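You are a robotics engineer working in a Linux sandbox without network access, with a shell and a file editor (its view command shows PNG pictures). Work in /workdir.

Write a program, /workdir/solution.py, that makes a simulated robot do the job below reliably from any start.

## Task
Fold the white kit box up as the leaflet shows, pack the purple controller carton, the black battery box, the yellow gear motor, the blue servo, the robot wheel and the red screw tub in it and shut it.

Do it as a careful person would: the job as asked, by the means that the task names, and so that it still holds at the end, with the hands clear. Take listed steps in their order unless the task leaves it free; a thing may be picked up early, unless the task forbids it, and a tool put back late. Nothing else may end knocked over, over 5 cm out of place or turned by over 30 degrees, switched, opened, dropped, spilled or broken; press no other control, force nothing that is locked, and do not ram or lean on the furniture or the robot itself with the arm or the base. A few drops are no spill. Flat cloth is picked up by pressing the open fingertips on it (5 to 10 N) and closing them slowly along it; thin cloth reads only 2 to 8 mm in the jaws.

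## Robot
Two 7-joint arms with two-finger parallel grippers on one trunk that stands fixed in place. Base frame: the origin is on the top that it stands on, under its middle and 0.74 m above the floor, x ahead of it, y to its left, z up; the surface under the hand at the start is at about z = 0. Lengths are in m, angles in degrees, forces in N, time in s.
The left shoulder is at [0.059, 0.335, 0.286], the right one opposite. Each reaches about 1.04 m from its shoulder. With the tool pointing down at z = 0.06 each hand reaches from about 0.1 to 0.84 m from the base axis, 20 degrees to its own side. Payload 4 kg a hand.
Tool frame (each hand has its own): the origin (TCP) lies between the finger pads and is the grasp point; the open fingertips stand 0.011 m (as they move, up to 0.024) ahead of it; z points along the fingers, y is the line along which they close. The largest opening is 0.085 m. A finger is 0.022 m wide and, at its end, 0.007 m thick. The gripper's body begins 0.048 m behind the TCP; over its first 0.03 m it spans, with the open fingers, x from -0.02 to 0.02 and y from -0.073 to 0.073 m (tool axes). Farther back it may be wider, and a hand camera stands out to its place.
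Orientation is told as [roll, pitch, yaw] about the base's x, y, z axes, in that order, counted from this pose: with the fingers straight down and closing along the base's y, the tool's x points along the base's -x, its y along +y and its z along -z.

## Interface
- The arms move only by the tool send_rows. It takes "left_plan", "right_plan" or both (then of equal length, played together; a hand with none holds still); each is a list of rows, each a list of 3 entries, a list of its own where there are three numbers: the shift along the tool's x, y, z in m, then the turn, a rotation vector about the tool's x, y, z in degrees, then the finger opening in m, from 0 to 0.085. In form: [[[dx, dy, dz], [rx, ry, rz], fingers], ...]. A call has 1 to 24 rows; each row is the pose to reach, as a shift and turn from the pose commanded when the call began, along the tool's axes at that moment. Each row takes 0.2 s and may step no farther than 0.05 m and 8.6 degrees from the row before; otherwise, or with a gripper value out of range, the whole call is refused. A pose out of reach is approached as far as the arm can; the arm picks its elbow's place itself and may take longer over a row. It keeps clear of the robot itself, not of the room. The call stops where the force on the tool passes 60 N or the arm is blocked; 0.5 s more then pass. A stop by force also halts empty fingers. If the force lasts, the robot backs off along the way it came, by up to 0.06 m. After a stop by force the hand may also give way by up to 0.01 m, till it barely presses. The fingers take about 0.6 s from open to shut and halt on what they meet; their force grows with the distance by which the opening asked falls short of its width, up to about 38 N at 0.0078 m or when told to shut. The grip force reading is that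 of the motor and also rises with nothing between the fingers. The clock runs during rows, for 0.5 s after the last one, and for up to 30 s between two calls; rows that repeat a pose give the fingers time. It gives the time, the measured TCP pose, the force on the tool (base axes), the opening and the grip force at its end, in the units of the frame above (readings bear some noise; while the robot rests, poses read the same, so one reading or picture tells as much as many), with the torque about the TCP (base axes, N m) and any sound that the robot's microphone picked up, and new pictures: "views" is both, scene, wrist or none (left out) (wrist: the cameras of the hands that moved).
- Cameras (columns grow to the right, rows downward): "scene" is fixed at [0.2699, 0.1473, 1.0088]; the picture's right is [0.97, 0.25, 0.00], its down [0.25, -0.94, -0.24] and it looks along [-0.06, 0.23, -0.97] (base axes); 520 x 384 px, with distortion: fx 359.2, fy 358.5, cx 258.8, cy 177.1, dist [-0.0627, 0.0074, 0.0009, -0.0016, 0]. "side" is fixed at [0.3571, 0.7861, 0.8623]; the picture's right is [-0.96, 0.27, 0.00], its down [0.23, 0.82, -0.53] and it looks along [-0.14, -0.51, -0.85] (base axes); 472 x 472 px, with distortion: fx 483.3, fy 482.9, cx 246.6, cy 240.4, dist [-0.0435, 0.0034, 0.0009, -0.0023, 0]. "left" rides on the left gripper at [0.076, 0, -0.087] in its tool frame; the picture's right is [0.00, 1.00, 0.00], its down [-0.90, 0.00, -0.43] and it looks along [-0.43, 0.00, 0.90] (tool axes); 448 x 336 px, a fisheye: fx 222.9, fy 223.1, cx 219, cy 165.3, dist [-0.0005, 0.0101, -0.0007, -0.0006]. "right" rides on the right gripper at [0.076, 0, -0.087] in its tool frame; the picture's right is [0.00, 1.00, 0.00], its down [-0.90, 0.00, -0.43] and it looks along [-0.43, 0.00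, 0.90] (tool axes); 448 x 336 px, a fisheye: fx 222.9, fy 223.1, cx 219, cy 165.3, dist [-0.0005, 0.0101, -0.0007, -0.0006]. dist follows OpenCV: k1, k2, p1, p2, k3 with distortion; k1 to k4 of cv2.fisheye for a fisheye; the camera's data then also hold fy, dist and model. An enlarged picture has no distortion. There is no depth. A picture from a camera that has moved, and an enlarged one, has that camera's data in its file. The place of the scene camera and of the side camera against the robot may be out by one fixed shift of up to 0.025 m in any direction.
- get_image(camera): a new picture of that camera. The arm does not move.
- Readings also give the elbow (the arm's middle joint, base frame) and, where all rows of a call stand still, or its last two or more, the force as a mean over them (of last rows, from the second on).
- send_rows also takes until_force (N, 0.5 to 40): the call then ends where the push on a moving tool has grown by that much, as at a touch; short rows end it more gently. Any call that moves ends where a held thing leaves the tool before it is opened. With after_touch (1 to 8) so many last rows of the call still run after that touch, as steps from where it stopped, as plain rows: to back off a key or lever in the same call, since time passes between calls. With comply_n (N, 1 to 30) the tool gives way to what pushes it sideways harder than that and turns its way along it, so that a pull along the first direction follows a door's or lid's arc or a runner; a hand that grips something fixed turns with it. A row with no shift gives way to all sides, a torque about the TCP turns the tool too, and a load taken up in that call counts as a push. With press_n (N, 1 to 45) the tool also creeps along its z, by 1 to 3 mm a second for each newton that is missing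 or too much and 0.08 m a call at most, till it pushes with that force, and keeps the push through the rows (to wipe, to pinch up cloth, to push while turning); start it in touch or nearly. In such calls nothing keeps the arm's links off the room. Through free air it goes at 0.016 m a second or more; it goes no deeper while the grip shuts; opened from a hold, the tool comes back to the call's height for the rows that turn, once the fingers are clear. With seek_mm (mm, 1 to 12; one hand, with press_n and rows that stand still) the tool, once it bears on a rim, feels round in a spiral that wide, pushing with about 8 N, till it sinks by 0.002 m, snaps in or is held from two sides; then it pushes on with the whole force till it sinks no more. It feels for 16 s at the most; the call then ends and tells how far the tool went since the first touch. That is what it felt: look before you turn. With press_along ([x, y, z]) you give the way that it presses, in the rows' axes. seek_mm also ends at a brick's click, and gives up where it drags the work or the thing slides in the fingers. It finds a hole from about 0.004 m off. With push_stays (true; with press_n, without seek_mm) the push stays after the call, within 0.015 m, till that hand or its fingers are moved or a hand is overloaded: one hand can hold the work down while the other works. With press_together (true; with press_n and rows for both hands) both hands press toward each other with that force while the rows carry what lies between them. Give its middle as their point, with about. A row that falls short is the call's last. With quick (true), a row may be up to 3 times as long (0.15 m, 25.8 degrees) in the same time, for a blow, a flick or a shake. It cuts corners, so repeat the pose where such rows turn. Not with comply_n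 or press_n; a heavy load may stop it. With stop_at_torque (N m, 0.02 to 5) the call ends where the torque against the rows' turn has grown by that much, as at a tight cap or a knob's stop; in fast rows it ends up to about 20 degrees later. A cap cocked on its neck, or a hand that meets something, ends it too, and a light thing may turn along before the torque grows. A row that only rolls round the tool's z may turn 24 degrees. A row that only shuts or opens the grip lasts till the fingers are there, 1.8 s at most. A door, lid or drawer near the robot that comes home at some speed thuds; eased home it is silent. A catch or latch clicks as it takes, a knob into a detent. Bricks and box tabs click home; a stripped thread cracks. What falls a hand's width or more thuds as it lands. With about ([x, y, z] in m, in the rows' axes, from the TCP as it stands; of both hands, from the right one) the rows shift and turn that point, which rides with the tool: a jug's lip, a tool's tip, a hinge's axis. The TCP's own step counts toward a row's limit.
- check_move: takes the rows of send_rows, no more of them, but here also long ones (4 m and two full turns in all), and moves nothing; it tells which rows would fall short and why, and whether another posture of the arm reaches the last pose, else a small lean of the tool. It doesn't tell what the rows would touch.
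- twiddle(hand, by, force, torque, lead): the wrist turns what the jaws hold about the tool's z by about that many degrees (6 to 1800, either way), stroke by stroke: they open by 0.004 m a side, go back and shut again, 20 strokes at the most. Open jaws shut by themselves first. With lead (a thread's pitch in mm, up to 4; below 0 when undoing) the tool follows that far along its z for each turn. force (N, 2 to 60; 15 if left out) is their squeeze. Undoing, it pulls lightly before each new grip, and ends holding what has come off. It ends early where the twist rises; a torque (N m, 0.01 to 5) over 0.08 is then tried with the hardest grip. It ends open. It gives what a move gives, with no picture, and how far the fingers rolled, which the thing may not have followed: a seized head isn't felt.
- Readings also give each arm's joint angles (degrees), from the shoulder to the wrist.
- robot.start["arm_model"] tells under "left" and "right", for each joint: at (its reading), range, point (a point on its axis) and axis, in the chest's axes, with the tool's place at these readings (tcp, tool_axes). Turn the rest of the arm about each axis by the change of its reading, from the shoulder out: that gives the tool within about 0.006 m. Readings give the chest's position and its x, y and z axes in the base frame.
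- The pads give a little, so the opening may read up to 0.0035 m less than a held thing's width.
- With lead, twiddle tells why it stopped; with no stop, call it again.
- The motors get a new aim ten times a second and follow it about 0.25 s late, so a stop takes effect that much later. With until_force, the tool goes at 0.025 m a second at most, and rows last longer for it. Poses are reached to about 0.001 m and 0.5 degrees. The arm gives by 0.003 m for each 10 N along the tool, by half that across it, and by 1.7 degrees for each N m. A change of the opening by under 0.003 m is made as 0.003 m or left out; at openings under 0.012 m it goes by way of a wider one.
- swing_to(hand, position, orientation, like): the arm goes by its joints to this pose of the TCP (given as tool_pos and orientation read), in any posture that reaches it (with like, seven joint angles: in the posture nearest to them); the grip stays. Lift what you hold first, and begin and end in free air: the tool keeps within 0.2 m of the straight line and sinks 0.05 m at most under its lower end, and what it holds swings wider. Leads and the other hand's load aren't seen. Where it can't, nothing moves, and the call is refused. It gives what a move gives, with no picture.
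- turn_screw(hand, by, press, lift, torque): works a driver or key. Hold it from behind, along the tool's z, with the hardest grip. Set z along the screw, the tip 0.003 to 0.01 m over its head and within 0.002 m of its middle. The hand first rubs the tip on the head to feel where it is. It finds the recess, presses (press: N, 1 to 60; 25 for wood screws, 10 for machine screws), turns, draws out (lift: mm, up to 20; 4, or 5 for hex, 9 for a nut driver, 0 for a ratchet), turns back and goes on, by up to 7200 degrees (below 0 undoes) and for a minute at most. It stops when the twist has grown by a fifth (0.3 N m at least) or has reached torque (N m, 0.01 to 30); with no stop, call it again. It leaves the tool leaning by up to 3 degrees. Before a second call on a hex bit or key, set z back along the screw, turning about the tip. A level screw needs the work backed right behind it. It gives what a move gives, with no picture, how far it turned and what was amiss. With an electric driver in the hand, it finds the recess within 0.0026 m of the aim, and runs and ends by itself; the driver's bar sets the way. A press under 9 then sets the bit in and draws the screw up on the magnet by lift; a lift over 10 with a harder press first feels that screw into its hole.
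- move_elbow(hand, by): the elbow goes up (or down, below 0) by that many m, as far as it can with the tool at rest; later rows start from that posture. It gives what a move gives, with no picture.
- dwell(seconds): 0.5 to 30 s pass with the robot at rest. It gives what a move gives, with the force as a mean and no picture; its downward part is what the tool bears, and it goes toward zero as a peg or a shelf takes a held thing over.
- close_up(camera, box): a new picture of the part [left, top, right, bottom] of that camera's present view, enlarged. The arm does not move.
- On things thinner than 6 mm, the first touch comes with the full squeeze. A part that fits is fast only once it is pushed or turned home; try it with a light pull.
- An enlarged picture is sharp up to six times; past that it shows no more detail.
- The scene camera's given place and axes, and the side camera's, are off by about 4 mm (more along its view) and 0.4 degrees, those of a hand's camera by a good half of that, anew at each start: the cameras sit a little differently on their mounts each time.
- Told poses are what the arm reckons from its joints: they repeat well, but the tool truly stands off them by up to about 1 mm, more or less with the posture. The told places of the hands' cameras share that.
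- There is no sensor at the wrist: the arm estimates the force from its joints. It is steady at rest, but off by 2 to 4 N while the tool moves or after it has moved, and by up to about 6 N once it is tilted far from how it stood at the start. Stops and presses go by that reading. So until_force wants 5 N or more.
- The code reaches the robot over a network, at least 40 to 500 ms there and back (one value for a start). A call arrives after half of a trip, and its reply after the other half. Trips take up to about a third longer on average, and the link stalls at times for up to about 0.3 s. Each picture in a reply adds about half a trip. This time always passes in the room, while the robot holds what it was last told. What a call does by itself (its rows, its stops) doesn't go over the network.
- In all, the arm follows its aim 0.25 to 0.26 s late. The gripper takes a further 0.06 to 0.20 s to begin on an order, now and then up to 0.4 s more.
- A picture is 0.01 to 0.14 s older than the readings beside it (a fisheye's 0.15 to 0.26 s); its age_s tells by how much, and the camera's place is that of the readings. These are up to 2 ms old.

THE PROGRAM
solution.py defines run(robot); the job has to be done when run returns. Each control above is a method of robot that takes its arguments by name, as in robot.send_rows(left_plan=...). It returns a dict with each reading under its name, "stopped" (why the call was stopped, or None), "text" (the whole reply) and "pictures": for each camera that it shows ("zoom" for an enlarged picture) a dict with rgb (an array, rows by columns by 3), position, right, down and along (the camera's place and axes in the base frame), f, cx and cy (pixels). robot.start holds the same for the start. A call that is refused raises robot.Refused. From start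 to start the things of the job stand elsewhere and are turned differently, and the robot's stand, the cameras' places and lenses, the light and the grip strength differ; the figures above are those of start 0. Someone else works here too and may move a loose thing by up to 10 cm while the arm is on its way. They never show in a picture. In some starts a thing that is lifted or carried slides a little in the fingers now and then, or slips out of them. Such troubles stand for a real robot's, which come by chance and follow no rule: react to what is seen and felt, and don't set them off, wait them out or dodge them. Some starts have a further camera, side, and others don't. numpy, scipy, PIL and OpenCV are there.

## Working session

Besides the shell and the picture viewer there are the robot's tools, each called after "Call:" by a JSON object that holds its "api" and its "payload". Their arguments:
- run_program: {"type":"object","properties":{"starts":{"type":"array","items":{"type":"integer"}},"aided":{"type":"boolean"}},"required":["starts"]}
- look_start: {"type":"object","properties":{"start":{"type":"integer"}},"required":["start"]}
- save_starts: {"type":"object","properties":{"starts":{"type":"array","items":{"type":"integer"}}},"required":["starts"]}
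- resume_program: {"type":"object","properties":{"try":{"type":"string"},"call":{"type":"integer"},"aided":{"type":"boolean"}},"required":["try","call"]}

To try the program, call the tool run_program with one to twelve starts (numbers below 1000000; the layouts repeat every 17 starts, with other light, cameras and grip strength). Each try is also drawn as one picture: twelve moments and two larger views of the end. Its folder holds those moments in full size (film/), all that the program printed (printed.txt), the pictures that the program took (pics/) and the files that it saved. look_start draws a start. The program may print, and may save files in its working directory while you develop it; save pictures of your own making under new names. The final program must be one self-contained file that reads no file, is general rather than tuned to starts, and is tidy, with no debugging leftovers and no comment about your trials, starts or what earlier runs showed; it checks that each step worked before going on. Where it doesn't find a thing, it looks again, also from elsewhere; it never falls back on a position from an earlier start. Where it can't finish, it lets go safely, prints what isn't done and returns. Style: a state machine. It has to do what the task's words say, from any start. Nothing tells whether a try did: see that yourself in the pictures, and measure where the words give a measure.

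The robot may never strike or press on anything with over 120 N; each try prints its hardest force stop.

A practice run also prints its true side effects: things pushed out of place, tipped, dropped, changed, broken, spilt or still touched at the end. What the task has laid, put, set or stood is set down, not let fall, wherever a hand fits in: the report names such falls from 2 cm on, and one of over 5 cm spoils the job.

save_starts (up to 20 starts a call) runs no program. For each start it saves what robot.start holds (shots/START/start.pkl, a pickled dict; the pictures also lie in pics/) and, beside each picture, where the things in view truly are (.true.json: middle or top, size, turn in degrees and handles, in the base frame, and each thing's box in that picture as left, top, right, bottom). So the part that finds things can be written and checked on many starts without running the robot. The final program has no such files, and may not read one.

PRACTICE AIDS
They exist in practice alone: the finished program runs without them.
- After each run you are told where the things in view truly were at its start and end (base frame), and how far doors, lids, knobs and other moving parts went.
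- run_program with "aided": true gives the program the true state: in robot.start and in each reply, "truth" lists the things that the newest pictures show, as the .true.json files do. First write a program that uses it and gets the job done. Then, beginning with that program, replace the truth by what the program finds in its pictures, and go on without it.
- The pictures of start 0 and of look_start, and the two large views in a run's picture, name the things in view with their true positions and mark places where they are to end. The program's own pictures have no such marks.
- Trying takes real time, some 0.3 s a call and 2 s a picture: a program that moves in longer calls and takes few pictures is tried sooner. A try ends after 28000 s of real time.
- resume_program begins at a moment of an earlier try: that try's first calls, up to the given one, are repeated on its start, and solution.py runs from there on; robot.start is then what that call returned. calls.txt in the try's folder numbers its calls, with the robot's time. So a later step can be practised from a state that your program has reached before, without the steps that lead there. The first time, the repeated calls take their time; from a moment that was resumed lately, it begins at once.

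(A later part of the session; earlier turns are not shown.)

```bash
cd /workdir && cat src/30_strokes.py src/33_steps.py
```

```text
# ---------------------------------------------------------------- strokes, in the box's frame

HOVER, LEANS = 0.10, (0, -12, 12, -24, 24, -35, 35)
EDGE_BITE = 0.005
STEADYING_FORCE, HOLDING_FORCE, SEATING_FORCE = 15, 24, 38
CURLED_OVER = 72
LID_PRESS, PROP = 0.062, vec(0.0752, 0.039)
FURTHEST = {"side": 182, "wing": 182, "flap": 132}


def tool_axes(along, x_axis):
    """Tool axes with the fingers pointing along one way and the camera's side as near as may be to another."""
    along = unit(np.asarray(along, float))
    x_axis = unit(x_axis - along * (x_axis @ along))
    return np.c_[x_axis, np.cross(along, x_axis), along]


def corner_drop(axes):
    """How far the lowest corner of the shut fingertips lies under their middle."""
    return FINGER_HALF_WIDTH * abs(axes[2, 0]) + FINGER_THICKNESS * abs(axes[2, 1])


def lean_price(degrees, free=45.0):
    return 0.012 * (degrees / free) ** 2


def leaning_tools(leans, bearings=8, rolls=4):
    """Tool axes that lean from the upright by these angles, to all sides and with several rolls."""
    for lean in leans:
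        for bearing in np.arange(bearings if lean else 1) * 360 / bearings:
            count = rolls if lean else 2 * rolls
            for roll in np.arange(count) * 360 / count:
                yield lean, turn(Z, bearing) @ turn(X, lean) @ turn(Z, roll) @ TOOL_DOWN


def pressing_rows(touch, axes, force):
    return [(*(touch + unit(Z - axes[:, 2]) * HOVER), 0, FAST), (*(touch + 0.008 * Z), 0, FAST), (*touch, 0, SLOW),
            (*touch, 0, 0.008, force)]


def flat_press(x, y, axes):
    return pressing_rows(vec(x, y, CARD + corner_drop(axes)), axes, HOLDING_FORCE)


def wall_press(x, axes):
    """The middle of the fingers' ends bears on the top of the front wall."""
    slopes = np.abs(axes[:2, 2] / axes[2, 2])
    return pressing_rows(vec(x, -0.0725, HEIGHT + slopes @ (0.007, 0.003)), axes, STEADYING_FORCE)


def holds(spots, obstacles):
    """Ways to press the card down at one of these spots (x, y, price)."""
    return Options([Stroke(flat_press(x, y, axes), axes, price + lean_price(lean, 80))
                    for lean, axes in leaning_tools((0, 15, 30, 45)) for x, y, price in spots]).avoiding(obstacles)


def swept_blocks(folds, changes):
    """The standing panels before, during and after a fold."""
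    blocks = standing_blocks(Frame(), folds)
    for change in changes:
        moving = [name for name in PANELS if carried_by(name, change)]
        blocks += standing_blocks(Frame(), {**folds, **change}, but=set(PANELS) - set(moving), lowest=0)
    return blocks


def edge_strokes(hinge, way, spots):
    """The shut fingers' narrow side leads along a way (outward, up, pace) across a crease."""
    strokes = []
    for (along, price), lean, facing in itertools.product(spots, LEANS, (1, -1)):
        axes = turn(X, lean) @ tool_axes(-Z, facing * X)
        rows = [(out + FINGER_HALF_WIDTH, along, up + corner_drop(axes), 0, pace) for out, up, pace in way]
        strokes.append(Stroke(rows, axes, price + lean_price(lean)).placed(hinge))
    return Options(strokes)


def peel_way(length, pivot):
    """Bear on a flat panel's edge, take it up along its arc and let it spring back."""
    clear, radius = pivot + length + 0.009, length - EDGE_BITE
    arc = [(pivot + out, up, 0.007) for out, up in (polar(radius, angle) for angle in (8, 16, 30, 45, 60))]
    return [(clear, HOVER, FAST), (clear, 0.01, FAST), (clear, -0.002, SLOW), (pivot + radius, -0.0015, SLOW),
            *arc, (clear, arc[-1][1] - 0.006, EASY), (clear, 0.01, FAST)]


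def flatten_strokes(name, folds):
    """Take a flat panel up and lay it over, so that it springs back to nearly upright."""
    panel, furthest = PANELS[name], FURTHEST[name.split()[-1]]
    way, radius = peel_way(panel.length, 0), panel.length - 0.014
    way.append((panel.length - 0.002, 0.003, EASY))
    for angle in np.linspace(30, furthest, 9):
        out, up = polar(radius, angle)
        way.append((out, up + 2 * CARD * max(angle - 90, 0) / 90, 0.007))
    way += way[-1:] * 4 + [(way[-1][0], 0.06, EASY), (way[-1][0], HOVER, FAST)]
    reach = {"wing": 0.02, "side": 0.03, "flap": 0.055}[name.split()[-1]]
    spots = [(along, 0.05 * abs(along)) for along in np.linspace(-reach, reach, 5)]
    moving = [other for other in PANELS if carried_by(other, [name])]
    flat = {**folds, **{other: 172 if other == name else -85 for other in moving}}
    return edge_strokes(panel.hinge, way, spots).avoiding(standing_blocks(Frame(), flat, but=[name]))


def curl_strokes(folds):
    """Take the inner wall up and push it on till the front wall stands and the inner wall lies over the box."""
    wall, inner = PANELS["front wall"], PANELS["inner wall"]
    way = peel_way(inner.length + 0.002, wall.length + 0.0028)
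    way += [(0.11, 0.002, EASY), (0.105, 0.007, SLOW), (0.098, 0.02, SLOW), (0.085, 0.028, SLOW), (0.07, 0.033, SLOW),
            (0.05, 0.045, SLOW), (0.025, 0.062, SLOW), (-0.007, 0.068, SLOW), (-0.028, 0.06, SLOW), (-0.02, 0.125, EASY)]
    spots = [(along, 0.05 * abs(along)) for along in (0, -0.022, 0.022)]
    moving = [other for other in PANELS if carried_by(other, ["front wall"])]
    return edge_strokes(wall.hinge, way, spots).avoiding(standing_blocks(Frame(), folds, but=moving))


def ear_strokes(side, end, folds):
    """The outer finger takes an ear round its crease, the inner one takes over and shuts it against the side.

    The push is low and rising, or the ear's tip would dig into the card under it."""
    out, ahead = (-X if side == "left" else X), (-Y if end == "front" else Y)
    corner = out * (HALF_X - CARD / 2) + ahead * 0.0722
    way, parts = in_parts(
        fold=[(-0.012, 0.024, HOVER, 0.067, FAST), (-0.012, 0.024, 0.016, 0.067, 0.025), (-0.05, 0.028, 0.017, 0.06, EASY),
              (-0.072, 0.031, 0.022, 0.06, SLOW), (-0.08, 0.022, 0.026, 0.05, SLOW), (-0.078, -0.004, 0.03, 0.04, SLOW),
              (-0.05, -0.004, 0.03, 0.012, 0.008), (-0.042, 0.005, 0.031, 0.012, SLOW), (-0.038, 0.005, 0.031, 0.066, EASY),
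              (-0.036, -0.033, 0.028, 0.064, 0.007), (-0.024, -0.033, 0.026, 0.03, 0.007),
              (-0.012, -0.033, 0.026, 0.016, CREEP), *[(-0.004, -0.033, 0.026, 0.004, CREEP)] * 2],
        leave=[(-0.045, -0.033, 0.026, 0.044, 0.008), (-0.045, -0.033, HOVER, 0.044, 0.02)])
    strokes = []
    for lean, tilt, facing in itertools.product((0, -12, 15, 28, 40), (0, -10, 10), (1, -1)):
        axes = tool_axes(-Z - ahead * np.tan(np.radians(lean)) - out * np.tan(np.radians(tilt)), facing * ahead)
        back = FINGER_HALF_WIDTH + max(0.0, -0.026 * np.tan(np.radians(lean)))
        rows = [(*(corner + out * (pad + width / 2) + ahead * (lead + back) + Z * up), width, pace)
                for pad, lead, up, width, pace in way]
        strokes.append(Stroke(rows, axes, lean_price(lean, 60 if lean > 0 else 25) + lean_price(tilt, 18), **parts))
    moving = [name for name in PANELS if name in (f"{side} side", f"{side} {end} ear")]
    return Options(strokes).avoiding(standing_blocks(Frame(), folds, but=moving))


def lock_strokes(folds):
    """One finger rolls the inner wall over the ears, the other keeps the front wall up, and the jaws shut the two.

    An open finger curls up when its back is pushed, so the jaws stay shut till the inner wall is nearly level.
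    The way is that of the inner finger's pad: outward, up, the opening, the tool's slant and the pace."""
    if folds.get("wall top", 0) + folds.get("inner wall", 0) < CURLED_OVER:
        straddle = [(0.075, 0.13, 0, 0, FAST), (0.075, 0.068, 0, 0, FAST), (0.03, 0.076, 0, 0, SLOW),
                    (0.003, 0.083, 0, 0, SLOW), (-0.018, 0.076, 0, 0, SLOW), (-0.028, 0.064, 0, 0, SLOW),
                    (-0.028, 0.063, 0.062, 0, SLOW), (-0.032, 0.045, 0.062, 0, SLOW), (-0.032, 0.045, 0.047, 0, CREEP)]
    else:
        straddle = [(-0.024, 0.14, 0.084, 26, FAST), (-0.024, 0.07, 0.084, 26, EASY), (-0.072, 0.082, 0.084, 26, SLOW),
                    (-0.039, 0.066, 0.047, 26, SLOW)]
    way, parts = in_parts(
        straddle=straddle,
        tuck=[(-0.034, 0.044, 0.038, 0, SLOW), (-0.031, 0.023, 0.035, 0, SLOW), (-0.022, 0.013, 0.026, 0, SLOW),
              (-0.015, 0.009, 0.018, 0, CREEP)],
        squeeze=[(-0.002, 0.009, 0, 0, SLOW)] * 4, ease=[(-0.0045, 0.009, 0.005, 0, FAST)],
        release=[(-0.0125, 0.009, 0.02, 0, SLOW)] * 2, leave=[(-0.0125, HOVER, 0.02, 0, 0.02)])
    strokes = []
    for along, lean, facing in itertools.product((0, -0.03, 0.03, -0.06, 0.06), LEANS, (1, -1)):
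        upright = turn(X, lean) @ tool_axes(-Z, facing * Y)
        rows = [(*(vec(pad, along, up + corner_drop(upright)) + turn(Y, slant) @ X * width / 2), width, pace)
                for pad, up, width, slant, pace in way]
        axes = [turn(Y, slant) @ upright for *_, slant, _ in way]
        stroke = Stroke(rows, axes, lean_price(lean, 55) + 0.03 * abs(along), **parts)
        strokes.append(stroke.placed(PANELS["front wall"].hinge))
    moving = [other for other in PANELS if carried_by(other, ["front wall"]) or "front ear" in other]
    return Options(strokes).avoiding(standing_blocks(Frame(), folds, but=moving))


def seating_holds(obstacles):
    """Hold the floor down, then press on the inner edge of the front wall's top, which sends the tabs home."""
    strokes = []
    for end, lean, slant, roll in itertools.product((1, -1), (0, 15, 30, 42), (-3, -15), range(0, 360, 90)):
        rolled = turn(Z, roll) @ TOOL_DOWN
        top = vec(end * 0.08, -0.072, 0.0546 + corner_drop(turn(Y, lean) @ rolled))
        for x, y, aside, back in ((0.015, 0.045, 22, 0), (0.015, 0.045, 22, -14), (0, 0.05, 10, 20), (0.04, 0.035, 15, 0)):
            low = turn(Y, end * min(lean, aside)) @ turn(X, slant - back) @ rolled
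            high = turn(Y, end * lean) @ turn(X, slant) @ rolled
            hold = flat_press(end * x, y, low)
            rows, parts = in_parts(
                hold=hold, cross=hold[1::-1] + [(*(top + 0.04 * Z), 0, 0.025)], hover=[(*(top + 0.006 * Z), 0, EASY)],
                touch=[(*top, 0, SLOW, STEADYING_FORCE)], seat=[(*top, 0, SLOW, SEATING_FORCE)] * 3,
                leave=[(*(top + 0.06 * Z), 0, 0.02)])
            axes = [low] * (len(hold) + 2) + [high] * (len(rows) - len(hold) - 2)
            strokes.append(Stroke(rows, axes, lean_price(lean, 80) + lean_price(slant, 35), **parts))
    return Options(strokes).avoiding(obstacles, keys=slice(2))


def wall_grips(folds):
    """Ways to take hold of a standing wall."""
    walls = [(name, along) for name in SIDES if folds.get(name, 0) > 60 for along in (0, -0.04, 0.04)]
    walls += [("front wall", along) for along in (0, -0.06, 0.06) if folds.get("inner wall", 0) > 80]
    strokes = []
    for (name, along), lean, facing in itertools.product(walls, (0, -18, 18, -36, 36), (1, -1)):
        out = -0.0024 if name == "front wall" else 0.0
        rows = [(out, along, HOVER, 0.036, FAST), (out, along, 0.026, 0.036, EASY), (out, along, 0.026, 0, SLOW)]
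        strokes.append(Stroke(rows, turn(X, lean) @ tool_axes(-Z, facing * Y), lean_price(lean, 70) + 0.05 * abs(along),
                              wall=name).placed(PANELS[name].hinge))
    held = {name for name, _ in walls} | {"inner wall", "wall top"}
    return Options(strokes).avoiding(standing_blocks(Frame(), folds, but=held)) if strokes else None


def on_lid(back_wall, lid, along, above=0.0):
    """The place (y, z) of a point on the lid's outer face, so far from its crease."""
    frame = panel_frames(Frame(), {"back wall": back_wall, "lid": lid})["lid"]
    return frame(PANELS["lid"].crease + vec(0, along, -CARD / 2 - above))[1:]


def raise_strokes():
    """Pinch the tuck flap and take the lid up by it; the tool turns less than the lid, the flap's crease does the rest."""
    flap, strokes = PANELS["tuck flap"], []
    way = [(0, 0, 88, 0.09, 0.06, FAST), (0, 0, 88, 0.014, 0.06, EASY), (0, 0, 88, 0.014, 0.01, SLOW), (0, 0, 88, 0.014, 0, SLOW)]
    way += [(88 * share, 0, 88 - 46 * share, 0.014, 0, 0.012) for share in np.linspace(0, 1, 7)]
    way += [(88, 0, 42, 0.014, 0, 0.012), (66, 0, 52, 0.014, 0, 0.012), (44, 0, 60, 0.014, 0, 0.012), (44, 0, 60, 0.014, 0.06, SLOW), (44, 0, 60, 0.075, 0.06, EASY)]
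    frames = [panel_frames(Frame(), {"back wall": back_wall, "lid": lid, "tuck flap": tuck})["tuck flap"]
              for back_wall, lid, tuck, *_ in way]
    for along, lean, facing in itertools.product((0, -0.035, 0.035), (0, -15, 15, -30, 30), (1, -1)):
        grip = turn(Z, lean) @ tool_axes(-Y, facing * X)
        sunk = FINGER_HALF_WIDTH * abs(grip[1, 0])
        rows = [(*frame(flap.crease + vec(along, out + sunk, 0)), width, pace)
                for frame, (*_, out, width, pace) in zip(frames, way)]
        strokes.append(Stroke(rows, [frame.axes @ grip for frame in frames], lean_price(lean) + 0.05 * abs(along)))
    return Options(strokes)


def wall_holds(folds):
    """Ways to keep the packed box from sliding and tipping while its lid comes up."""
    lid = standing_blocks(Frame(), {**folds, "back wall": 90, "lid": 10},
                          but=[name for name in PANELS if not carried_by(name, ["lid"])])
    return Options([Stroke(wall_press(x, axes), axes, lean_price(lean, 60) + 0.03 * abs(x))
                    for lean, axes in leaning_tools((0, 20, 38)) for x in (0, -0.06, 0.06)]).avoiding(lid)


def shut_strokes(folds):
    """The shut fingers lay the lid over from behind. Then they part: the front one presses the lid down and the rear
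    one props the back wall, which would fall back as the tuck flap is pushed in.

    The way is that of the front fingertip: its place, the opening, the tool's slant and the pace."""
    back_wall, lid, behind = folds["back wall"], folds.get("lid", 0), vec(*polar(FINGER_THICKNESS, -30))
    if back_wall + lid < 50:
        rest, grasp = np.clip(back_wall + 0.7 * lid, 11, 26), behind + (0.004, 0)
        way = [(on_lid(*angles, PANELS["lid"].length) - polar(0.023, 90 - slant) + grasp, 0, slant, 0.008)
               for *angles, slant in ((rest - 1, 0, 38), (rest + 12, 0, 38), (42, 1, 35), (54, 3, 30))]
        way += [(on_lid(*place) + behind, 0, slant, 0.008)
                for *place, slant in ((70, 7, 0.124, 30), (86, 10, 0.12, 30), (90, 20, 0.095, 35), (90, 33, 0.07, 36))]
        way = [(way[0][0] + (0.036, 0.085), 0, 15, FAST), (way[0][0] + (0.024, 0), 0, 38, 0.015)] + way
    else:
        near = on_lid(back_wall, lid, 0.068, 0.015) + behind
        way = [(near + (0.06, 0.06), 0, 45, FAST), (near, 0, 45, 0.015)]
    way += [(on_lid(90, 42, LID_PRESS, 0.0015), width, 36, 0.008) for width in (0, 0.083, 0.083)]

    def propped(lid, pace):
        span = PROP - on_lid(90, lid, LID_PRESS)
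        return PROP - span, np.linalg.norm(span), np.degrees(np.arctan2(-span[1], span[0])), pace

    way, parts = in_parts(
        lay_over=way, lower=[(on_lid(90, 54, LID_PRESS), 0.083, 36, 0.002), propped(65, 0.002), propped(65, SLOW)],
        guide=[propped(82, 0.0015)], press=[propped(91.5, CREEP), propped(91.5, SLOW)],
        leave=[(propped(91.5, 0)[0] + (0.004, 0.02), 0.08, 13, SLOW), ((0.07, 0.16), 0.08, 20, 0.015),
               ((0.14, 0.22), 0.08, 20, 0.025)])
    strokes = []
    for lean, facing in itertools.product(LEANS, (1, -1)):
        upright = turn(Y, lean) @ tool_axes(-Z, facing * X)
        aside, drop = -FINGER_HALF_WIDTH * np.sign(lean) * np.cos(np.radians(lean)), corner_drop(upright)
        rows = [(aside, *(place + vec(*polar(width / 2, -slant)) + polar(drop, 90 - slant)), width, pace)
                for place, width, slant, pace in way]
        strokes.append(Stroke(rows, [turn(X, -slant) @ upright for _, _, slant, _ in way], lean_price(lean, 55), **parts))
    return Options(strokes)


def tuck_strokes():
    """Steady the box while the lid is laid over; then the fingers' narrow side pushes the tuck flap's edge in and
    guides it down behind the front wall. The way is that of the fingertips' rear edge: y, z and the pace."""
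    way = [(-0.125, 0.098, 0.015), (-0.104, 0.09, EASY), (-0.088, 0.074, CREEP), (-0.076, 0.064, CREEP),
           (-0.058, 0.063, CREEP), (-0.0605, 0.063, CREEP), (-0.08, 0.066, CREEP), (-0.125, 0.15, 0.02)]
    strokes = []
    for slant, lean, facing in itertools.product((10, 19), LEANS, (1, -1)):
        upright = turn(Y, lean) @ tool_axes(-Z, facing * Y)
        holding, pushing = turn(X, 33) @ upright, turn(X, slant) @ upright
        middle = vec(0, *polar(-FINGER_HALF_WIDTH, slant)) + Z * (corner_drop(upright) + 0.0002 * (slant - 10))
        hold, tuck = wall_press(0, holding), [(*(middle + (0, y, z)), 0, pace) for y, z, pace in way]
        rows, parts = in_parts(hold=hold, wait=[hold[1][:4] + (SLOW,), tuck[0]], push=tuck[1:5], guide=tuck[5:6],
                               leave=tuck[6:])
        axes = [holding] * (len(hold) + 1) + [pushing] * len(way)
        strokes.append(Stroke(rows, axes, lean_price(lean, 55) + lean_price(slant, 40), **parts))
    return Options(strokes)


CAMERA_ON_TOOL, CLEAREST_SIGHT = vec(0.076, 0, -0.087), turn(Y, 8)


def viewpoints(target, distance, width, earlier, blockers):
    """Poses from which the hand's camera sees a place, past spheres that might hide it and unlike earlier ones."""
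    strokes = []
    for lean, sight in leaning_tools((0, 20, 40), 8, 6):
        axes, camera = sight @ CLEAREST_SIGHT, target - distance * sight[:, 2]
        line = np.linspace(camera, target, 8)
        gap = (np.linalg.norm(line[:, None] - blockers[:, :3], axis=-1) - blockers[:, 3]).min()
        price = 0.004 * lean / 40 + 0.15 * max(0.09 - gap, 0)
        price += sum(0.02 * np.exp(-np.sum((axes - other) ** 2) / 2.5) for other in earlier)
        strokes.append(Stroke([(*(camera + axes @ (Z * tip_ahead(width) - CAMERA_ON_TOOL)), width, FAST)], axes, price))
    return Options(strokes)


# ---------------------------------------------------------------- the things to pack

Kind = collections.namedtuple("Kind", "length width height round slot")
KINDS = {
    "purple controller carton": Kind(0.054, 0.034, 0.018, False, (0.048, -0.025)),
    "black battery box": Kind(0.052, 0.028, 0.017, False, (-0.048, 0.03)),
    "yellow gear motor": Kind(0.072, 0.022, 0.020, False, (0.003, -0.022)),
    "blue servo": Kind(0.042, 0.034, 0.016, False, (0.052, 0.034)),
    "robot wheel": Kind(0.042, 0.042, 0.018, True, (-0.046, -0.027)),
    "red screw tub": Kind(0.037, 0.037, 0.019, True, (0.0, 0.04)),
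}
GRIP_LEANS = (0, -15, 15, -30, 30)
TRAY_FLOOR = 0.004


def item_strokes(kind, leans, turns, rows, price=0.0):
    """Ways down to a thing that lies along x: rows of height, opening and pace."""
    strokes = []
    for lean, yaw in itertools.product(leans, turns):
        axes = turn(Z, yaw) @ turn(Y, lean) @ TOOL_DOWN
        tip = axes[:, 2] * (1, 1, 0) * 0.007 + Z * (0.003 + corner_drop(axes))
        strokes.append(Stroke([(*(tip + Z * up), width, pace) for up, width, pace in rows], axes,
                              price + lean_price(lean), lean=lean, yaw=yaw))
    return strokes


def pick_strokes(kind, leans, by_its_ends):
    turns, strokes = range(90 * by_its_ends, 360, 30 if kind.round else 180), []
    span = kind.length if by_its_ends else kind.width
    for wide, price in ((min(span + 0.024, WIDEST), 0.0), (span + 0.011, 0.008)):
        rows = [(HOVER, wide, FAST), (0.035, wide, FAST), (0, wide, EASY), (0, span - 0.004, SLOW)]
        strokes += item_strokes(kind, leans, turns, rows, price)
    return Options([stroke.placed(Frame(Z * TRAY_FLOOR)) for stroke in strokes])


def slot_of(kind):
    return Frame((*kind.slot, CARD), turn(Z, 90))


def place_strokes(kind, leans, slot):
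    wide = kind.width + 0.008
    rows = [(HOVER, 0, FAST), (0.07, 0, 0.02), (0, 0, 0.02), (0, wide, FAST), (HOVER, wide, 0.02)]
    return Options([stroke.placed(slot) for stroke in item_strokes(kind, leans, (0, 180), rows)])


def stowing_strokes(kind, leans, folds):
    return place_strokes(kind, leans, slot_of(kind)).avoiding(standing_blocks(Frame(), folds), allowance=0.022, weight=3)




# ---------------------------------------------------------------- the steps of the job

def spots_on(name, xs, ys, price=0.0):
    middle = PANELS[name].outline.mean(0)
    return [(x, y, price + 0.02 * np.hypot(x - middle[0], y - middle[1])) for x in xs for y in ys]


FLOOR_SPOTS = spots_on("floor", (-0.075, -0.03, 0.03, 0.075), (-0.05, 0, 0.05))
BACK_SPOTS = spots_on("back wall", (-0.06, 0, 0.06), (0.105,), 0.004)
LID_SPOTS = spots_on("lid", (-0.075, -0.03, 0.03, 0.075), (0.15, 0.2, 0.25))

SIDES = ("left side", "right side")
EARS = ("left front ear", "right front ear", "left back ear", "right back ear")
LID_FLAPS = ("left wing", "right wing", "tuck flap")
STAGES = (SIDES, EARS, ("front wall",), ("inner wall",), LID_FLAPS, ("back wall",), tuple(KINDS), ("lid",))
LOCKED = dict.fromkeys(("wall top", "inner wall", "left front ear", "right front ear"), 90)


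def outcomes(step):
    """The creases as a step may leave them; the last is how it should."""
    if step in SIDES:
        ears = [step[:-4] + end for end in ("front ear", "back ear")]
        return [{step: angle, **dict.fromkeys(ears, -38 * (angle > 50))} for angle in (0, 25, 45, 60, 73, 100, 86)]
    if step in ("front wall", "inner wall"):
        angles = {"front wall": ((0, 0, 0), (2, 12, 15), (15, 25, 10), (60, 35, 15), (45, 28, 10)),
                  "inner wall": ((45, 28, 10), (48, 45, 45), (65, 55, 60), (90, 85, 95))}[step]
        return [dict(zip(("front wall", "wall top", "inner wall"), three)) for three in angles]
    if step == "lid":
        angles = ((22, 0, 60), (42, 15, 60), (45, 42, 60), (66, 48, 60), (84, 52, 58), (85, 68, 62), (88, 80, 75), (89, 91, 88))
        return [dict(zip(("back wall", "lid", "tuck flap"), three)) for three in angles]
    angles = {"ear": (-40, -20, 0, 25, 50, 115, 88), "wing": (0, 25, 50, 70, 105, 90), "flap": (0, 25, 40, 85, 65),
              "wall": (0, 35, 48, 22)}.get(step.split()[-1])
    return [{step: angle} for angle in angles] if angles else [{}]


def made(step, folds):
    """Whether the creases show that a step has worked."""
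    if step == "inner wall":
        return folds["front wall"] > 78 and folds["wall top"] + folds["inner wall"] > 150
    if step == "lid":
        return folds["back wall"] > 80 and folds["back wall"] + folds["lid"] > 168
    return folds[step] > {"front wall": 30, "back wall": 12, "tuck flap": 48}.get(step, 62 if step in EARS else 79)


class Step:
    """What a step asks for: the options of the working and the holding hand, and the room that the card sweeps."""

    def __init__(self, name, folds):
        self.name, words = name, name.split()
        if name in KINDS:
            changes = [{"floor": 0}]
            self.work, self.hold = stowing_strokes(KINDS[name], GRIP_LEANS, folds), None
        elif name in EARS:
            changes = [{name: angle} for angle in (-45, 0, 45, 90, 135, 175)]
            self.work = ear_strokes(*words[:2], folds)
            self.hold = holds(FLOOR_SPOTS + BACK_SPOTS, swept_blocks(folds, changes))
        elif name == "front wall":
            changes = [{"front wall": angle, "wall top": bend, "inner wall": 0.4 * bend}
                       for angle, bend in ((0, 12), (0, 50), (12, 12), (45, 50), (90, 50))]
            self.work, self.hold = curl_strokes(folds), holds(FLOOR_SPOTS, swept_blocks(folds, changes))
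        elif name == "inner wall":
            changes = [{"front wall": 90, "wall top": angle, "inner wall": angle} for angle in (20, 45, 65, 90)]
            self.work, self.hold = lock_strokes(folds), seating_holds(swept_blocks(folds, changes))
        elif name == "back wall":
            changes = [{"floor": 0, "back wall": angle, "lid": 5} for angle in (0, 8, 30, 50, 70, 90)]
            self.work, self.hold = raise_strokes(), wall_holds(folds)
        elif name == "lid":
            changes = [{"floor": 0, "back wall": angle, "lid": 5} for angle in (12, 30, 50, 70, 90)]
            self.work, self.hold = shut_strokes(folds), tuck_strokes()
        else:
            changes = [{name: angle} for angle in (20, 55, 90, 135, 172)]
            if name in SIDES:
                changes += [outcomes(name)[-1], {name: 165, words[0] + " front ear": -80, words[0] + " back ear": -80}]
            self.work = flatten_strokes(name, folds)
            self.hold = holds(FLOOR_SPOTS if name in SIDES else LID_SPOTS, swept_blocks(folds, changes))
        self.sweep = np.concatenate([rim_points(Frame(), {**folds, **change}, moved_by=change) for change in changes])
        self.backing = PANELS[name if name in SIDES + LID_FLAPS + ("front wall",) else "floor"].outline
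        self.rough = self.work.thinned(16), self.hold and self.hold.thinned(110)
```

```bash
cd /workdir && cat src/35_placing.py src/40_motion.py
```

```text
# ---------------------------------------------------------------- where the box should lie

GOOD_MERIT, CARD_MARGIN, MOST_NUDGE = 0.008, 0.007, 0.028
PIXEL, CELL, YAW_STEP = 0.0025, 5, 5.0
SWING_ARM, LONG_CARRY = 0.2, 0.48
LONGEST_DRAG, DRAG_SLIP = 0.1, 1.5


def slide_frames(start, goal, step=0.02):
    """The box's frames on a straight way from start to goal."""
    swing = wrap(goal.yaw - start.yaw)
    count = int(max(np.linalg.norm(goal.origin - start.origin), 0.3 * np.radians(abs(swing))) / step) + 2
    return [Frame.on_table(*(start.origin + share * (goal.origin - start.origin))[:2], start.yaw + share * swing)
            for share in np.linspace(0, 1, count)]


def frames_along(corners, step):
    return corners[:1] + [frame for a, b in zip(corners, corners[1:]) for frame in slide_frames(a, b, step)[1:]]


class Lattice:
    """Places and turns of the box all over the table, and the shortest free slide to each of them."""

    def __init__(self, box, room, table, rim, may_turn, nudge):
        self.base, self.border = Frame(box.origin, table.frame.axes), int(0.36 / PIXEL)
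        self.yaws = box.yaw - self.base.yaw + (np.arange(-200, 201, YAW_STEP) if may_turn else np.zeros(1))
        ends = np.array([[-1], [1]]) * (table.half[:2] - 0.06) - table.frame.local(box.origin)[:2]
        first, last = (np.array([np.minimum(ends[0], 0), np.maximum(ends[1], 0)]) / (CELL * PIXEL)).astype(int)
        self.span, home = CELL * (last - first) + 1, (len(self.yaws) // 2, *-first)
        ticks = [np.arange(CELL * a - self.border, CELL * b + self.border + 1) * PIXEL for a, b in zip(first, last)]
        ground = self.base(np.stack(np.meshgrid(*ticks, [0.006], indexing="ij"), -1))
        self.low, self.footing = clearance(room, ground) + nudge, -table.distance(ground[:, :, 0])
        self.high = np.minimum(self.low, clearance(STAND, ground))
        self.room = self.room_for(np.r_[rim, RIMS["floor"] + 0.01 * Z], FLOOR_CORNERS)
        passable = self.room >= CARD_MARGIN
        near_home = tuple(slice(max(i - 2, 0), i + 3) for i in home)
        passable[near_home] |= self.room[near_home] >= self.room[home]
        regions = ndimage.label(passable, np.ones((3, 3, 3)))[0]
        self.nodes = np.argwhere(regions == regions[home])
        self.marks = (self.nodes - home) * (SWING_ARM * np.radians(YAW_STEP), CELL * PIXEL, CELL * PIXEL)
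        pairs = spatial.cKDTree(self.nodes).query_pairs(1.8, output_type="ndarray").T
        tight = 1 + 150 * np.maximum(0.02 - self.at_nodes(self.room), 0)
        lengths = np.linalg.norm(self.marks[pairs[0]] - self.marks[pairs[1]], axis=1) * tight[pairs].mean(0)
        graph = sparse.coo_matrix((lengths, pairs), (len(self.nodes),) * 2)
        start = np.abs(self.marks).sum(1).argmin()
        self.way, self.before = sparse.csgraph.dijkstra(graph, False, start, True)

    def at_nodes(self, volume):
        return volume[tuple(self.nodes.T)]

    def least_under(self, field, points):
        least = np.ones((len(self.yaws), *(self.span // CELL + 1)))
        points = points[np.unique((points[:, :2] / 0.008).round(), axis=0, return_index=True)[1]]
        for layer, yaw in zip(least, self.yaws):
            for i, j, _ in (points @ turn(Z, yaw).T / PIXEL).round().astype(int) + self.border:
                np.minimum(layer, field[i:i + self.span[0]:CELL, j:j + self.span[1]:CELL], out=layer)
        return least

    def room_for(self, points, backed):
        """The room round card points, flat ones passing under the robot's feet, and the table left round others."""
        raised = points[:, 2] > 0.006
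        return np.minimum.reduce([self.least_under(self.low, points[~raised]), self.least_under(self.high, points[raised]),
                                  self.least_under(self.footing, backed)])

    def frame(self, node):
        return self.base.moved(*self.marks[node, 1:], self.yaws[self.nodes[node, 0]])

    def around(self, frame, radius):
        swing = SWING_ARM * np.radians(wrap(self.yaws[self.nodes[:, 0]] + self.base.yaw - frame.yaw))
        offsets = np.c_[swing, self.marks[:, 1:] - self.base.local(frame.origin)[:2]]
        return np.flatnonzero(np.linalg.norm(offsets, axis=1) < radius)

    def path(self, node):
        """The corners of the slide to a node."""
        chain = [node]
        while self.before[chain[-1]] >= 0:
            chain.append(self.before[chain[-1]])
        chain, corners = chain[::-1], [0]
        room = self.at_nodes(self.room)[chain]
        while corners[-1] < len(chain) - 1:
            a = corners[-1]
            for b in range(len(chain) - 1, a, -1):
                line = np.linspace(self.nodes[chain[a]], self.nodes[chain[b]], 2 * (b - a) + 1)
                passed = ndimage.map_coordinates(self.room, line.T, order=1, mode="nearest").min()
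                if b == a + 1 or (passed > min(room[a:b + 1].min(), 0.02) - 0.002 and abs(line[-1, 0] - line[0, 0]) < 20):
                    corners.append(b)
                    break
        return [self.frame(chain[i]) for i in corners]


class Placer:
    """Judges where on the table the box gives the arms room for what comes next."""

    def __init__(self, planner):
        self.planner, self.table, self.ahead, folds = planner, None, {}, {}
        self.tray, self.goal, self.pickers = None, None, dict.fromkeys(KINDS, HANDS)
        self.failures, self.nudge = collections.defaultdict(list), 0.0
        for name in itertools.chain(*STAGES):
            self.ahead[name] = Step(name, folds)
            folds.update(outcomes(name)[-1])

    def ease(self):
        """With no other way left, the card may nudge the loose things beside it by a little."""
        self.nudge = min(self.nudge + 0.007, MOST_NUDGE)

    def plan(self, step, box, joints_now=None, rough=False):
        """The hands' parts in a step where the box lies: (merit, worker, holder), or None."""
        sweep = box(step.sweep)
        room = min(clearance(self.planner.room, sweep) + self.nudge, clearance(STAND, sweep[sweep[:, 2] > 0.006]))
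        failures = sum(apart(box, other, FLOOR_CORNERS) < 0.02 for other in self.failures[step.name])
        if room < 0.005 or failures > 1 or self.table.distance(box(step.backing)).max() > 0:
            return None
        work, hold = step.rough if rough else (step.work, step.hold)
        if hold:
            plan = self.planner.together(work, hold.over(self.table, box), box, joints_now, 2 if rough else 8)
        else:
            choice = self.planner.alone(work, box, joints_now, self.pickers.get(step.name, HANDS))
            plan = choice and (merit(choice.room, choice.price), choice, None)
        return plan and (min(plan[0], room + 0.002), *plan[1:])

    def prospect(self, box, stages, rough):
        """About how many of the coming steps can be made where the box lies, the roomy ones counting more."""
        total = 0.0
        for stage in stages:
            plans = [self.plan(self.ahead[name], box, rough=rough) for name in stage]
            merits = np.array([plan[0] for plan in plans if plan and plan[0] > 0])
            total += np.minimum(0.2 + 70 * merits, 0.8 + 12 * merits).sum() * (0.3 if stage[0] in KINDS else 1)
            rough = True
            if len(merits) < len(stage):
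                break
        return total

    def goals(self, lattice, stages, toil):
        """Nodes of the lattice at which the job can go on, the best first; the search widens till it finds a good one."""
        fits = [lattice.room_for(self.ahead[name].sweep, self.ahead[name].backing) for name in stages[0]]
        fits = np.clip([lattice.at_nodes(np.minimum(fit, lattice.room)) - 0.004 for fit in fits], 0, 0.012).sum(0)
        rated = {}

        def rate(nodes, count, reach=1.0):
            nodes = np.array([node for node in nodes if fits[node] > 0 and node not in rated], int)
            chance = fits[nodes] * np.exp(-toil[nodes] / reach)
            for node in nodes[np.argsort(self.planner.random.exponential(size=len(nodes)) / chance)[:count]]:
                rated[node] = self.prospect(lattice.frame(node), stages, True)
            return sorted((node for node in rated if rated[node] > 0), key=lambda node: toil[node] - rated[node])

        if self.goal:
            rate(lattice.around(self.goal, 0.02), 8)
        for count, reach in ((70, 0.3), (140, 0.6), (400, 3.0), (1200, 9.0)):
            best = rate(range(len(fits)), count, reach)
            for rank in (2, 1, 0, 0)[max(3 - len(best), 0):] if best else ():
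                best = rate(lattice.around(lattice.frame(best[rank]), 0.035), 8)
            if best and rated[best[0]] > 0.8 - count / 1000:
                break
        return best

    def first_leg(self, frames, grips, joints_now):
        """The part of a slide that one grip can take, if other grips can take the rest: (frames, choice), or None."""
        for count in dict.fromkeys(max(2, round(share * len(frames))) for share in (1, 0.8, 0.6, 0.4, 0.2)):
            part = frames[:count]
            choice = self.planner.alone(grips.carried(part[:-1:2] + part[-1:]), Frame(), joints_now)
            if choice:
                return (part, choice) if count == len(frames) or self.first_leg(frames[count - 1:], grips, None) else None
        return None

    def first_drag(self, frames, joints_now):
        """The part of a straight slide that one pressing fingertip can take: (frames, choice), or None."""
        for share in (1, 0.7, 0.4):
            part = frames[:max(2, round(share * min(len(frames), LONGEST_DRAG / 0.01 + 1)))]
            overshot = Frame(part[0].origin + DRAG_SLIP * (part[-1].origin - part[0].origin), part[0].axes)
            choice = self.planner.alone(holds(FLOOR_SPOTS, []).carried([part[0], overshot]), Frame(), joints_now)
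            if choice:
                return part, choice
        return None

    def move(self, box, folds, stages, joints_now=None):
        """The best slide for the coming steps, as far as one hold can take it: (frames, choice), or None."""
        grips, failed = wall_grips(folds), []
        rim = rim_points(Frame(), {name: angle for name, angle in folds.items() if abs(angle) > 8})
        lattice = Lattice(box, self.planner.room, self.table, rim, grips is not None, self.nudge)
        carry = np.linalg.norm(lattice.marks[:, 1:] - lattice.base.local(self.tray.origin)[:2], axis=1)
        toil = (2 if grips else 5) * lattice.way + 15 * np.maximum(carry - LONG_CARRY, 0)
        for node in self.goals(lattice, stages, toil):
            if len(failed) < 12 and lattice.way[node] > 0 and not any(node in near for near in failed):
                corners, self.goal = lattice.path(node), lattice.frame(node)
                leg = (self.first_leg(frames_along(corners, 0.02), grips, joints_now) if grips
                       else self.first_drag(frames_along(corners[:2], 0.01), joints_now))
                if leg:
                    return leg
                failed.append(lattice.around(self.goal, 0.03))
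        return None
# ---------------------------------------------------------------- moving the hands

MOST_ROWS, ROW_TURN, TOUCH_FORCE = 24, 8.0, 12


def between(a, b, share):
    twist = Rotation.from_matrix(a.axes.T @ b.axes).as_rotvec()
    return Pose(a.position + (b.position - a.position) * share, a.axes @ Rotation.from_rotvec(twist * share).as_matrix(),
                a.width + (b.width - a.width) * share, b.pace)


def rows_needed(a, b):
    twist = np.degrees(Rotation.from_matrix(a.axes.T @ b.axes).magnitude())
    way = np.linalg.norm(b.position - a.position) + abs(b.width - a.width) / 2
    return max(1, int(np.ceil(max(way / b.pace, twist / ROW_TURN) - 1e-6)))


class Hands:
    """Both arms: what they read, what they were last told, and how they get about."""

    def __init__(self, robot, planner):
        self.robot, self.planner = robot, planner
        self.reading, self.aim, self.clicks = dict(robot.start), {}, 0
        for hand in HANDS:
            self.aim[hand] = self.pose(hand)

    def note(self, reply):
        self.reading.update(reply)
        self.clicks += str(reply.get("heard", "")).count("click")
        return reply

    def pose(self, hand):
        axes = Rotation.from_euler("xyz", self.reading[hand + "_orientation"], degrees=True).as_matrix() @ TOOL_DOWN
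        return Pose(np.array(self.reading[hand + "_tool_pos"]), axes, np.clip(self.width(hand), 0, WIDEST))

    def width(self, hand):
        return self.reading[hand + "_width"]

    def force(self, hand):
        return np.array(self.reading[hand + "_wrist_force"])

    def joints(self):
        return {hand: np.radians(self.reading[hand + "_joint angles"]) for hand in HANDS}

    def spheres(self, hand):
        return self.planner.arms[hand].spheres(self.joints()[hand][None], self.pose(hand).width)

    def settle(self, hand):
        self.aim[hand] = self.pose(hand)._replace(width=self.aim[hand].width)

    def follow(self, ways, may_stop=False, **options):
        """Take the hands through their lists of poses together; True unless the robot stopped on the way.

        A stop also ends the other hand's push, so that is taken up again where the way goes on."""
        rows, last = [], {hand: self.aim[hand] for hand in ways}
        for goals in zip(*ways.values()):
            goals = {hand: self.loaded(hand, goal) for hand, goal in zip(ways, goals)}
            count = max(rows_needed(last[hand], goal) for hand, goal in goals.items())
            rows += [{hand: between(last[hand], goal, (i + 1) / count) for hand, goal in goals.items()}
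                     for i in range(count)]
            last = goals
        while rows:
            batch = rows[:MOST_ROWS]
            plans = {hand + "_plan": [self.row(self.aim[hand], row[hand]) for row in batch] for hand in ways}
            reply = self.note(self.robot.send_rows(**plans, **options))
            self.aim.update(batch[-1])
            stop, short = reply["stopped"] or "", any("out of reach" in key for key in reply)
            if not stop and not short:
                rows = rows[MOST_ROWS:]
                continue
            idle = {hand: [self.aim[hand]] for hand in HANDS if hand not in ways}
            for hand in HANDS if stop else ways:
                self.settle(hand)
            if may_stop and not short:
                return False
            if "left the tool" not in stop:
                raise Trouble(stop or "a pose is out of reach")
            self.follow(idle)
            rest = rows[int(re.search(r"row (\d+)", stop).group(1)):] or rows[-1:]
            return self.follow({hand: [row[hand] for row in rest] for hand in ways}, **options)
        return True

    @staticmethod
    def row(origin, pose):
        shift = origin.axes.T @ (pose.position - origin.position)
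        twist = Rotation.from_matrix(origin.axes.T @ pose.axes).as_rotvec(degrees=True)
        return [shift.round(5).tolist(), twist.round(3).tolist(), float(np.clip(pose.width, 0, WIDEST))]

    def shift(self, hand, by, pace=FAST, **options):
        aim = self.aim[hand]
        return self.follow({hand: [aim._replace(position=aim.position + by, pace=pace)]}, **options)

    def set_jaws(self, hand, width):
        if abs(width - self.aim[hand].width) > 0.002:
            self.follow({hand: [self.aim[hand]._replace(width=width, pace=FAST)]})

    def feel_down(self, hand, pose):
        """Go down to a pose unless something is in the way; gives the height that was left."""
        self.follow({hand: [pose]}, may_stop=True, until_force=TOUCH_FORCE)
        return self.aim[hand].position[2] - pose.position[2]

    def give(self, hand):
        return self.planner.arms[hand].give(self.joints()[hand])

    def push(self, hand):
        """The force that the hand puts on things, from how far it stays behind its aim."""
        return np.linalg.solve(self.give(hand), self.aim[hand].position - self.pose(hand).position)

    def loaded(self, hand, pose):
        """The aim at which the hand bears straight down at a pose with its load."""
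        return pose._replace(position=pose.position - pose.load * self.give(hand) @ Z, load=0.0) if pose.load else pose

    def swing(self, hand, joints, splits=2):
        """Swing to a posture; where the arm finds no way, take it in halves and at last by rows."""
        position, axes = (a[0] for a in self.planner.arms[hand].forward(joints[None])[:2])
        angles = Rotation.from_matrix(axes @ TOOL_DOWN).as_euler("xyz", degrees=True)
        try:
            reply = self.note(self.robot.swing_to(hand=hand, position=position.tolist(), orientation=angles.tolist(),
                                                  like=np.degrees(joints).round(2).tolist()))
        except self.robot.Refused:
            if not splits:
                self.follow({hand: [Pose(position, axes, self.aim[hand].width, 0.025)]})
                return
            self.swing(hand, (self.joints()[hand] + joints) / 2, splits - 1)
            self.swing(hand, joints, splits - 1)
            return
        self.settle(hand)
        if reply["stopped"]:
            raise Trouble(reply["stopped"])

    def itinerary(self, goals, widths, obstacles, keep_off):
        """Swings, one arm at a time, that end in the goal postures with an idle arm clear of the work."""
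        now, idle = self.joints(), [hand for hand in HANDS if hand not in goals]
        in_the_way = [hand for hand in idle if gap_between(self.spheres(hand), keep_off[OTHER[hand]], ARM_RADII) < 0.03]
        rests = {hand: self.planner.rests(hand, now, obstacles, np.r_[self.spheres(OTHER[hand]), keep_off[OTHER[hand]]])
                 for hand in HANDS}
        beginnings = [[]] + [[(hand, rests[hand][rank])] for rank in range(3) for hand in HANDS if rank < len(rests[hand])]
        beginnings += [[(hand, rests[hand][-1]) for hand in order] for order in (HANDS, HANDS[::-1]) if all(rests.values())]
        orders = [first + [(hand, goals[hand]) for hand in order] for first in beginnings for order in itertools.permutations(goals)
                  if set(in_the_way) <= set(dict(first)) and not (first and first[-1][0] == order[0] and len(goals) > 1)]
        for rounds in (0, 40, 400):
            for order in orders:
                joints, swings = dict(now), []
                for hand, goal in order:
                    other = self.planner.arms[OTHER[hand]].spheres(joints[OTHER[hand]][None], widths[OTHER[hand]])
                    postures = Router(self.planner, hand, joints[hand], goal, widths[hand], obstacles, other).route(rounds)
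                    if postures is None:
                        break
                    joints[hand] = goal
                    swings.append((hand, postures))
                else:
                    return swings
        raise Trouble("no free way for the arms")

    def bring(self, choices, frame, obstacles):
        """Take the hands to where their strokes begin."""
        starts = {choice.hand: choice.stroke.placed(frame).poses()[0] for choice in choices}
        goals = {c.hand: self.planner.arms[c.hand].refine(c.joints[0], *starts[c.hand][:2]) for c in choices}
        widths = {hand: max(self.pose(hand).width, starts.get(hand, self.aim[hand]).width) for hand in HANDS}
        keep_off = {**{hand: self.spheres(hand) for hand in HANDS}, **{choice.hand: choice.spheres for choice in choices}}
        try:
            for hand, postures in self.itinerary(goals, widths, obstacles, keep_off):
                for joints in postures:
                    if np.abs(joints - self.joints()[hand]).max() > 0.03:
                        self.swing(hand, joints)
            self.follow({hand: [pose._replace(pace=FAST)] for hand, pose in starts.items()})
        except Trouble:
            for hand, goal in goals.items():
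                self.planner.shunned[hand].append(goal)
            raise
```

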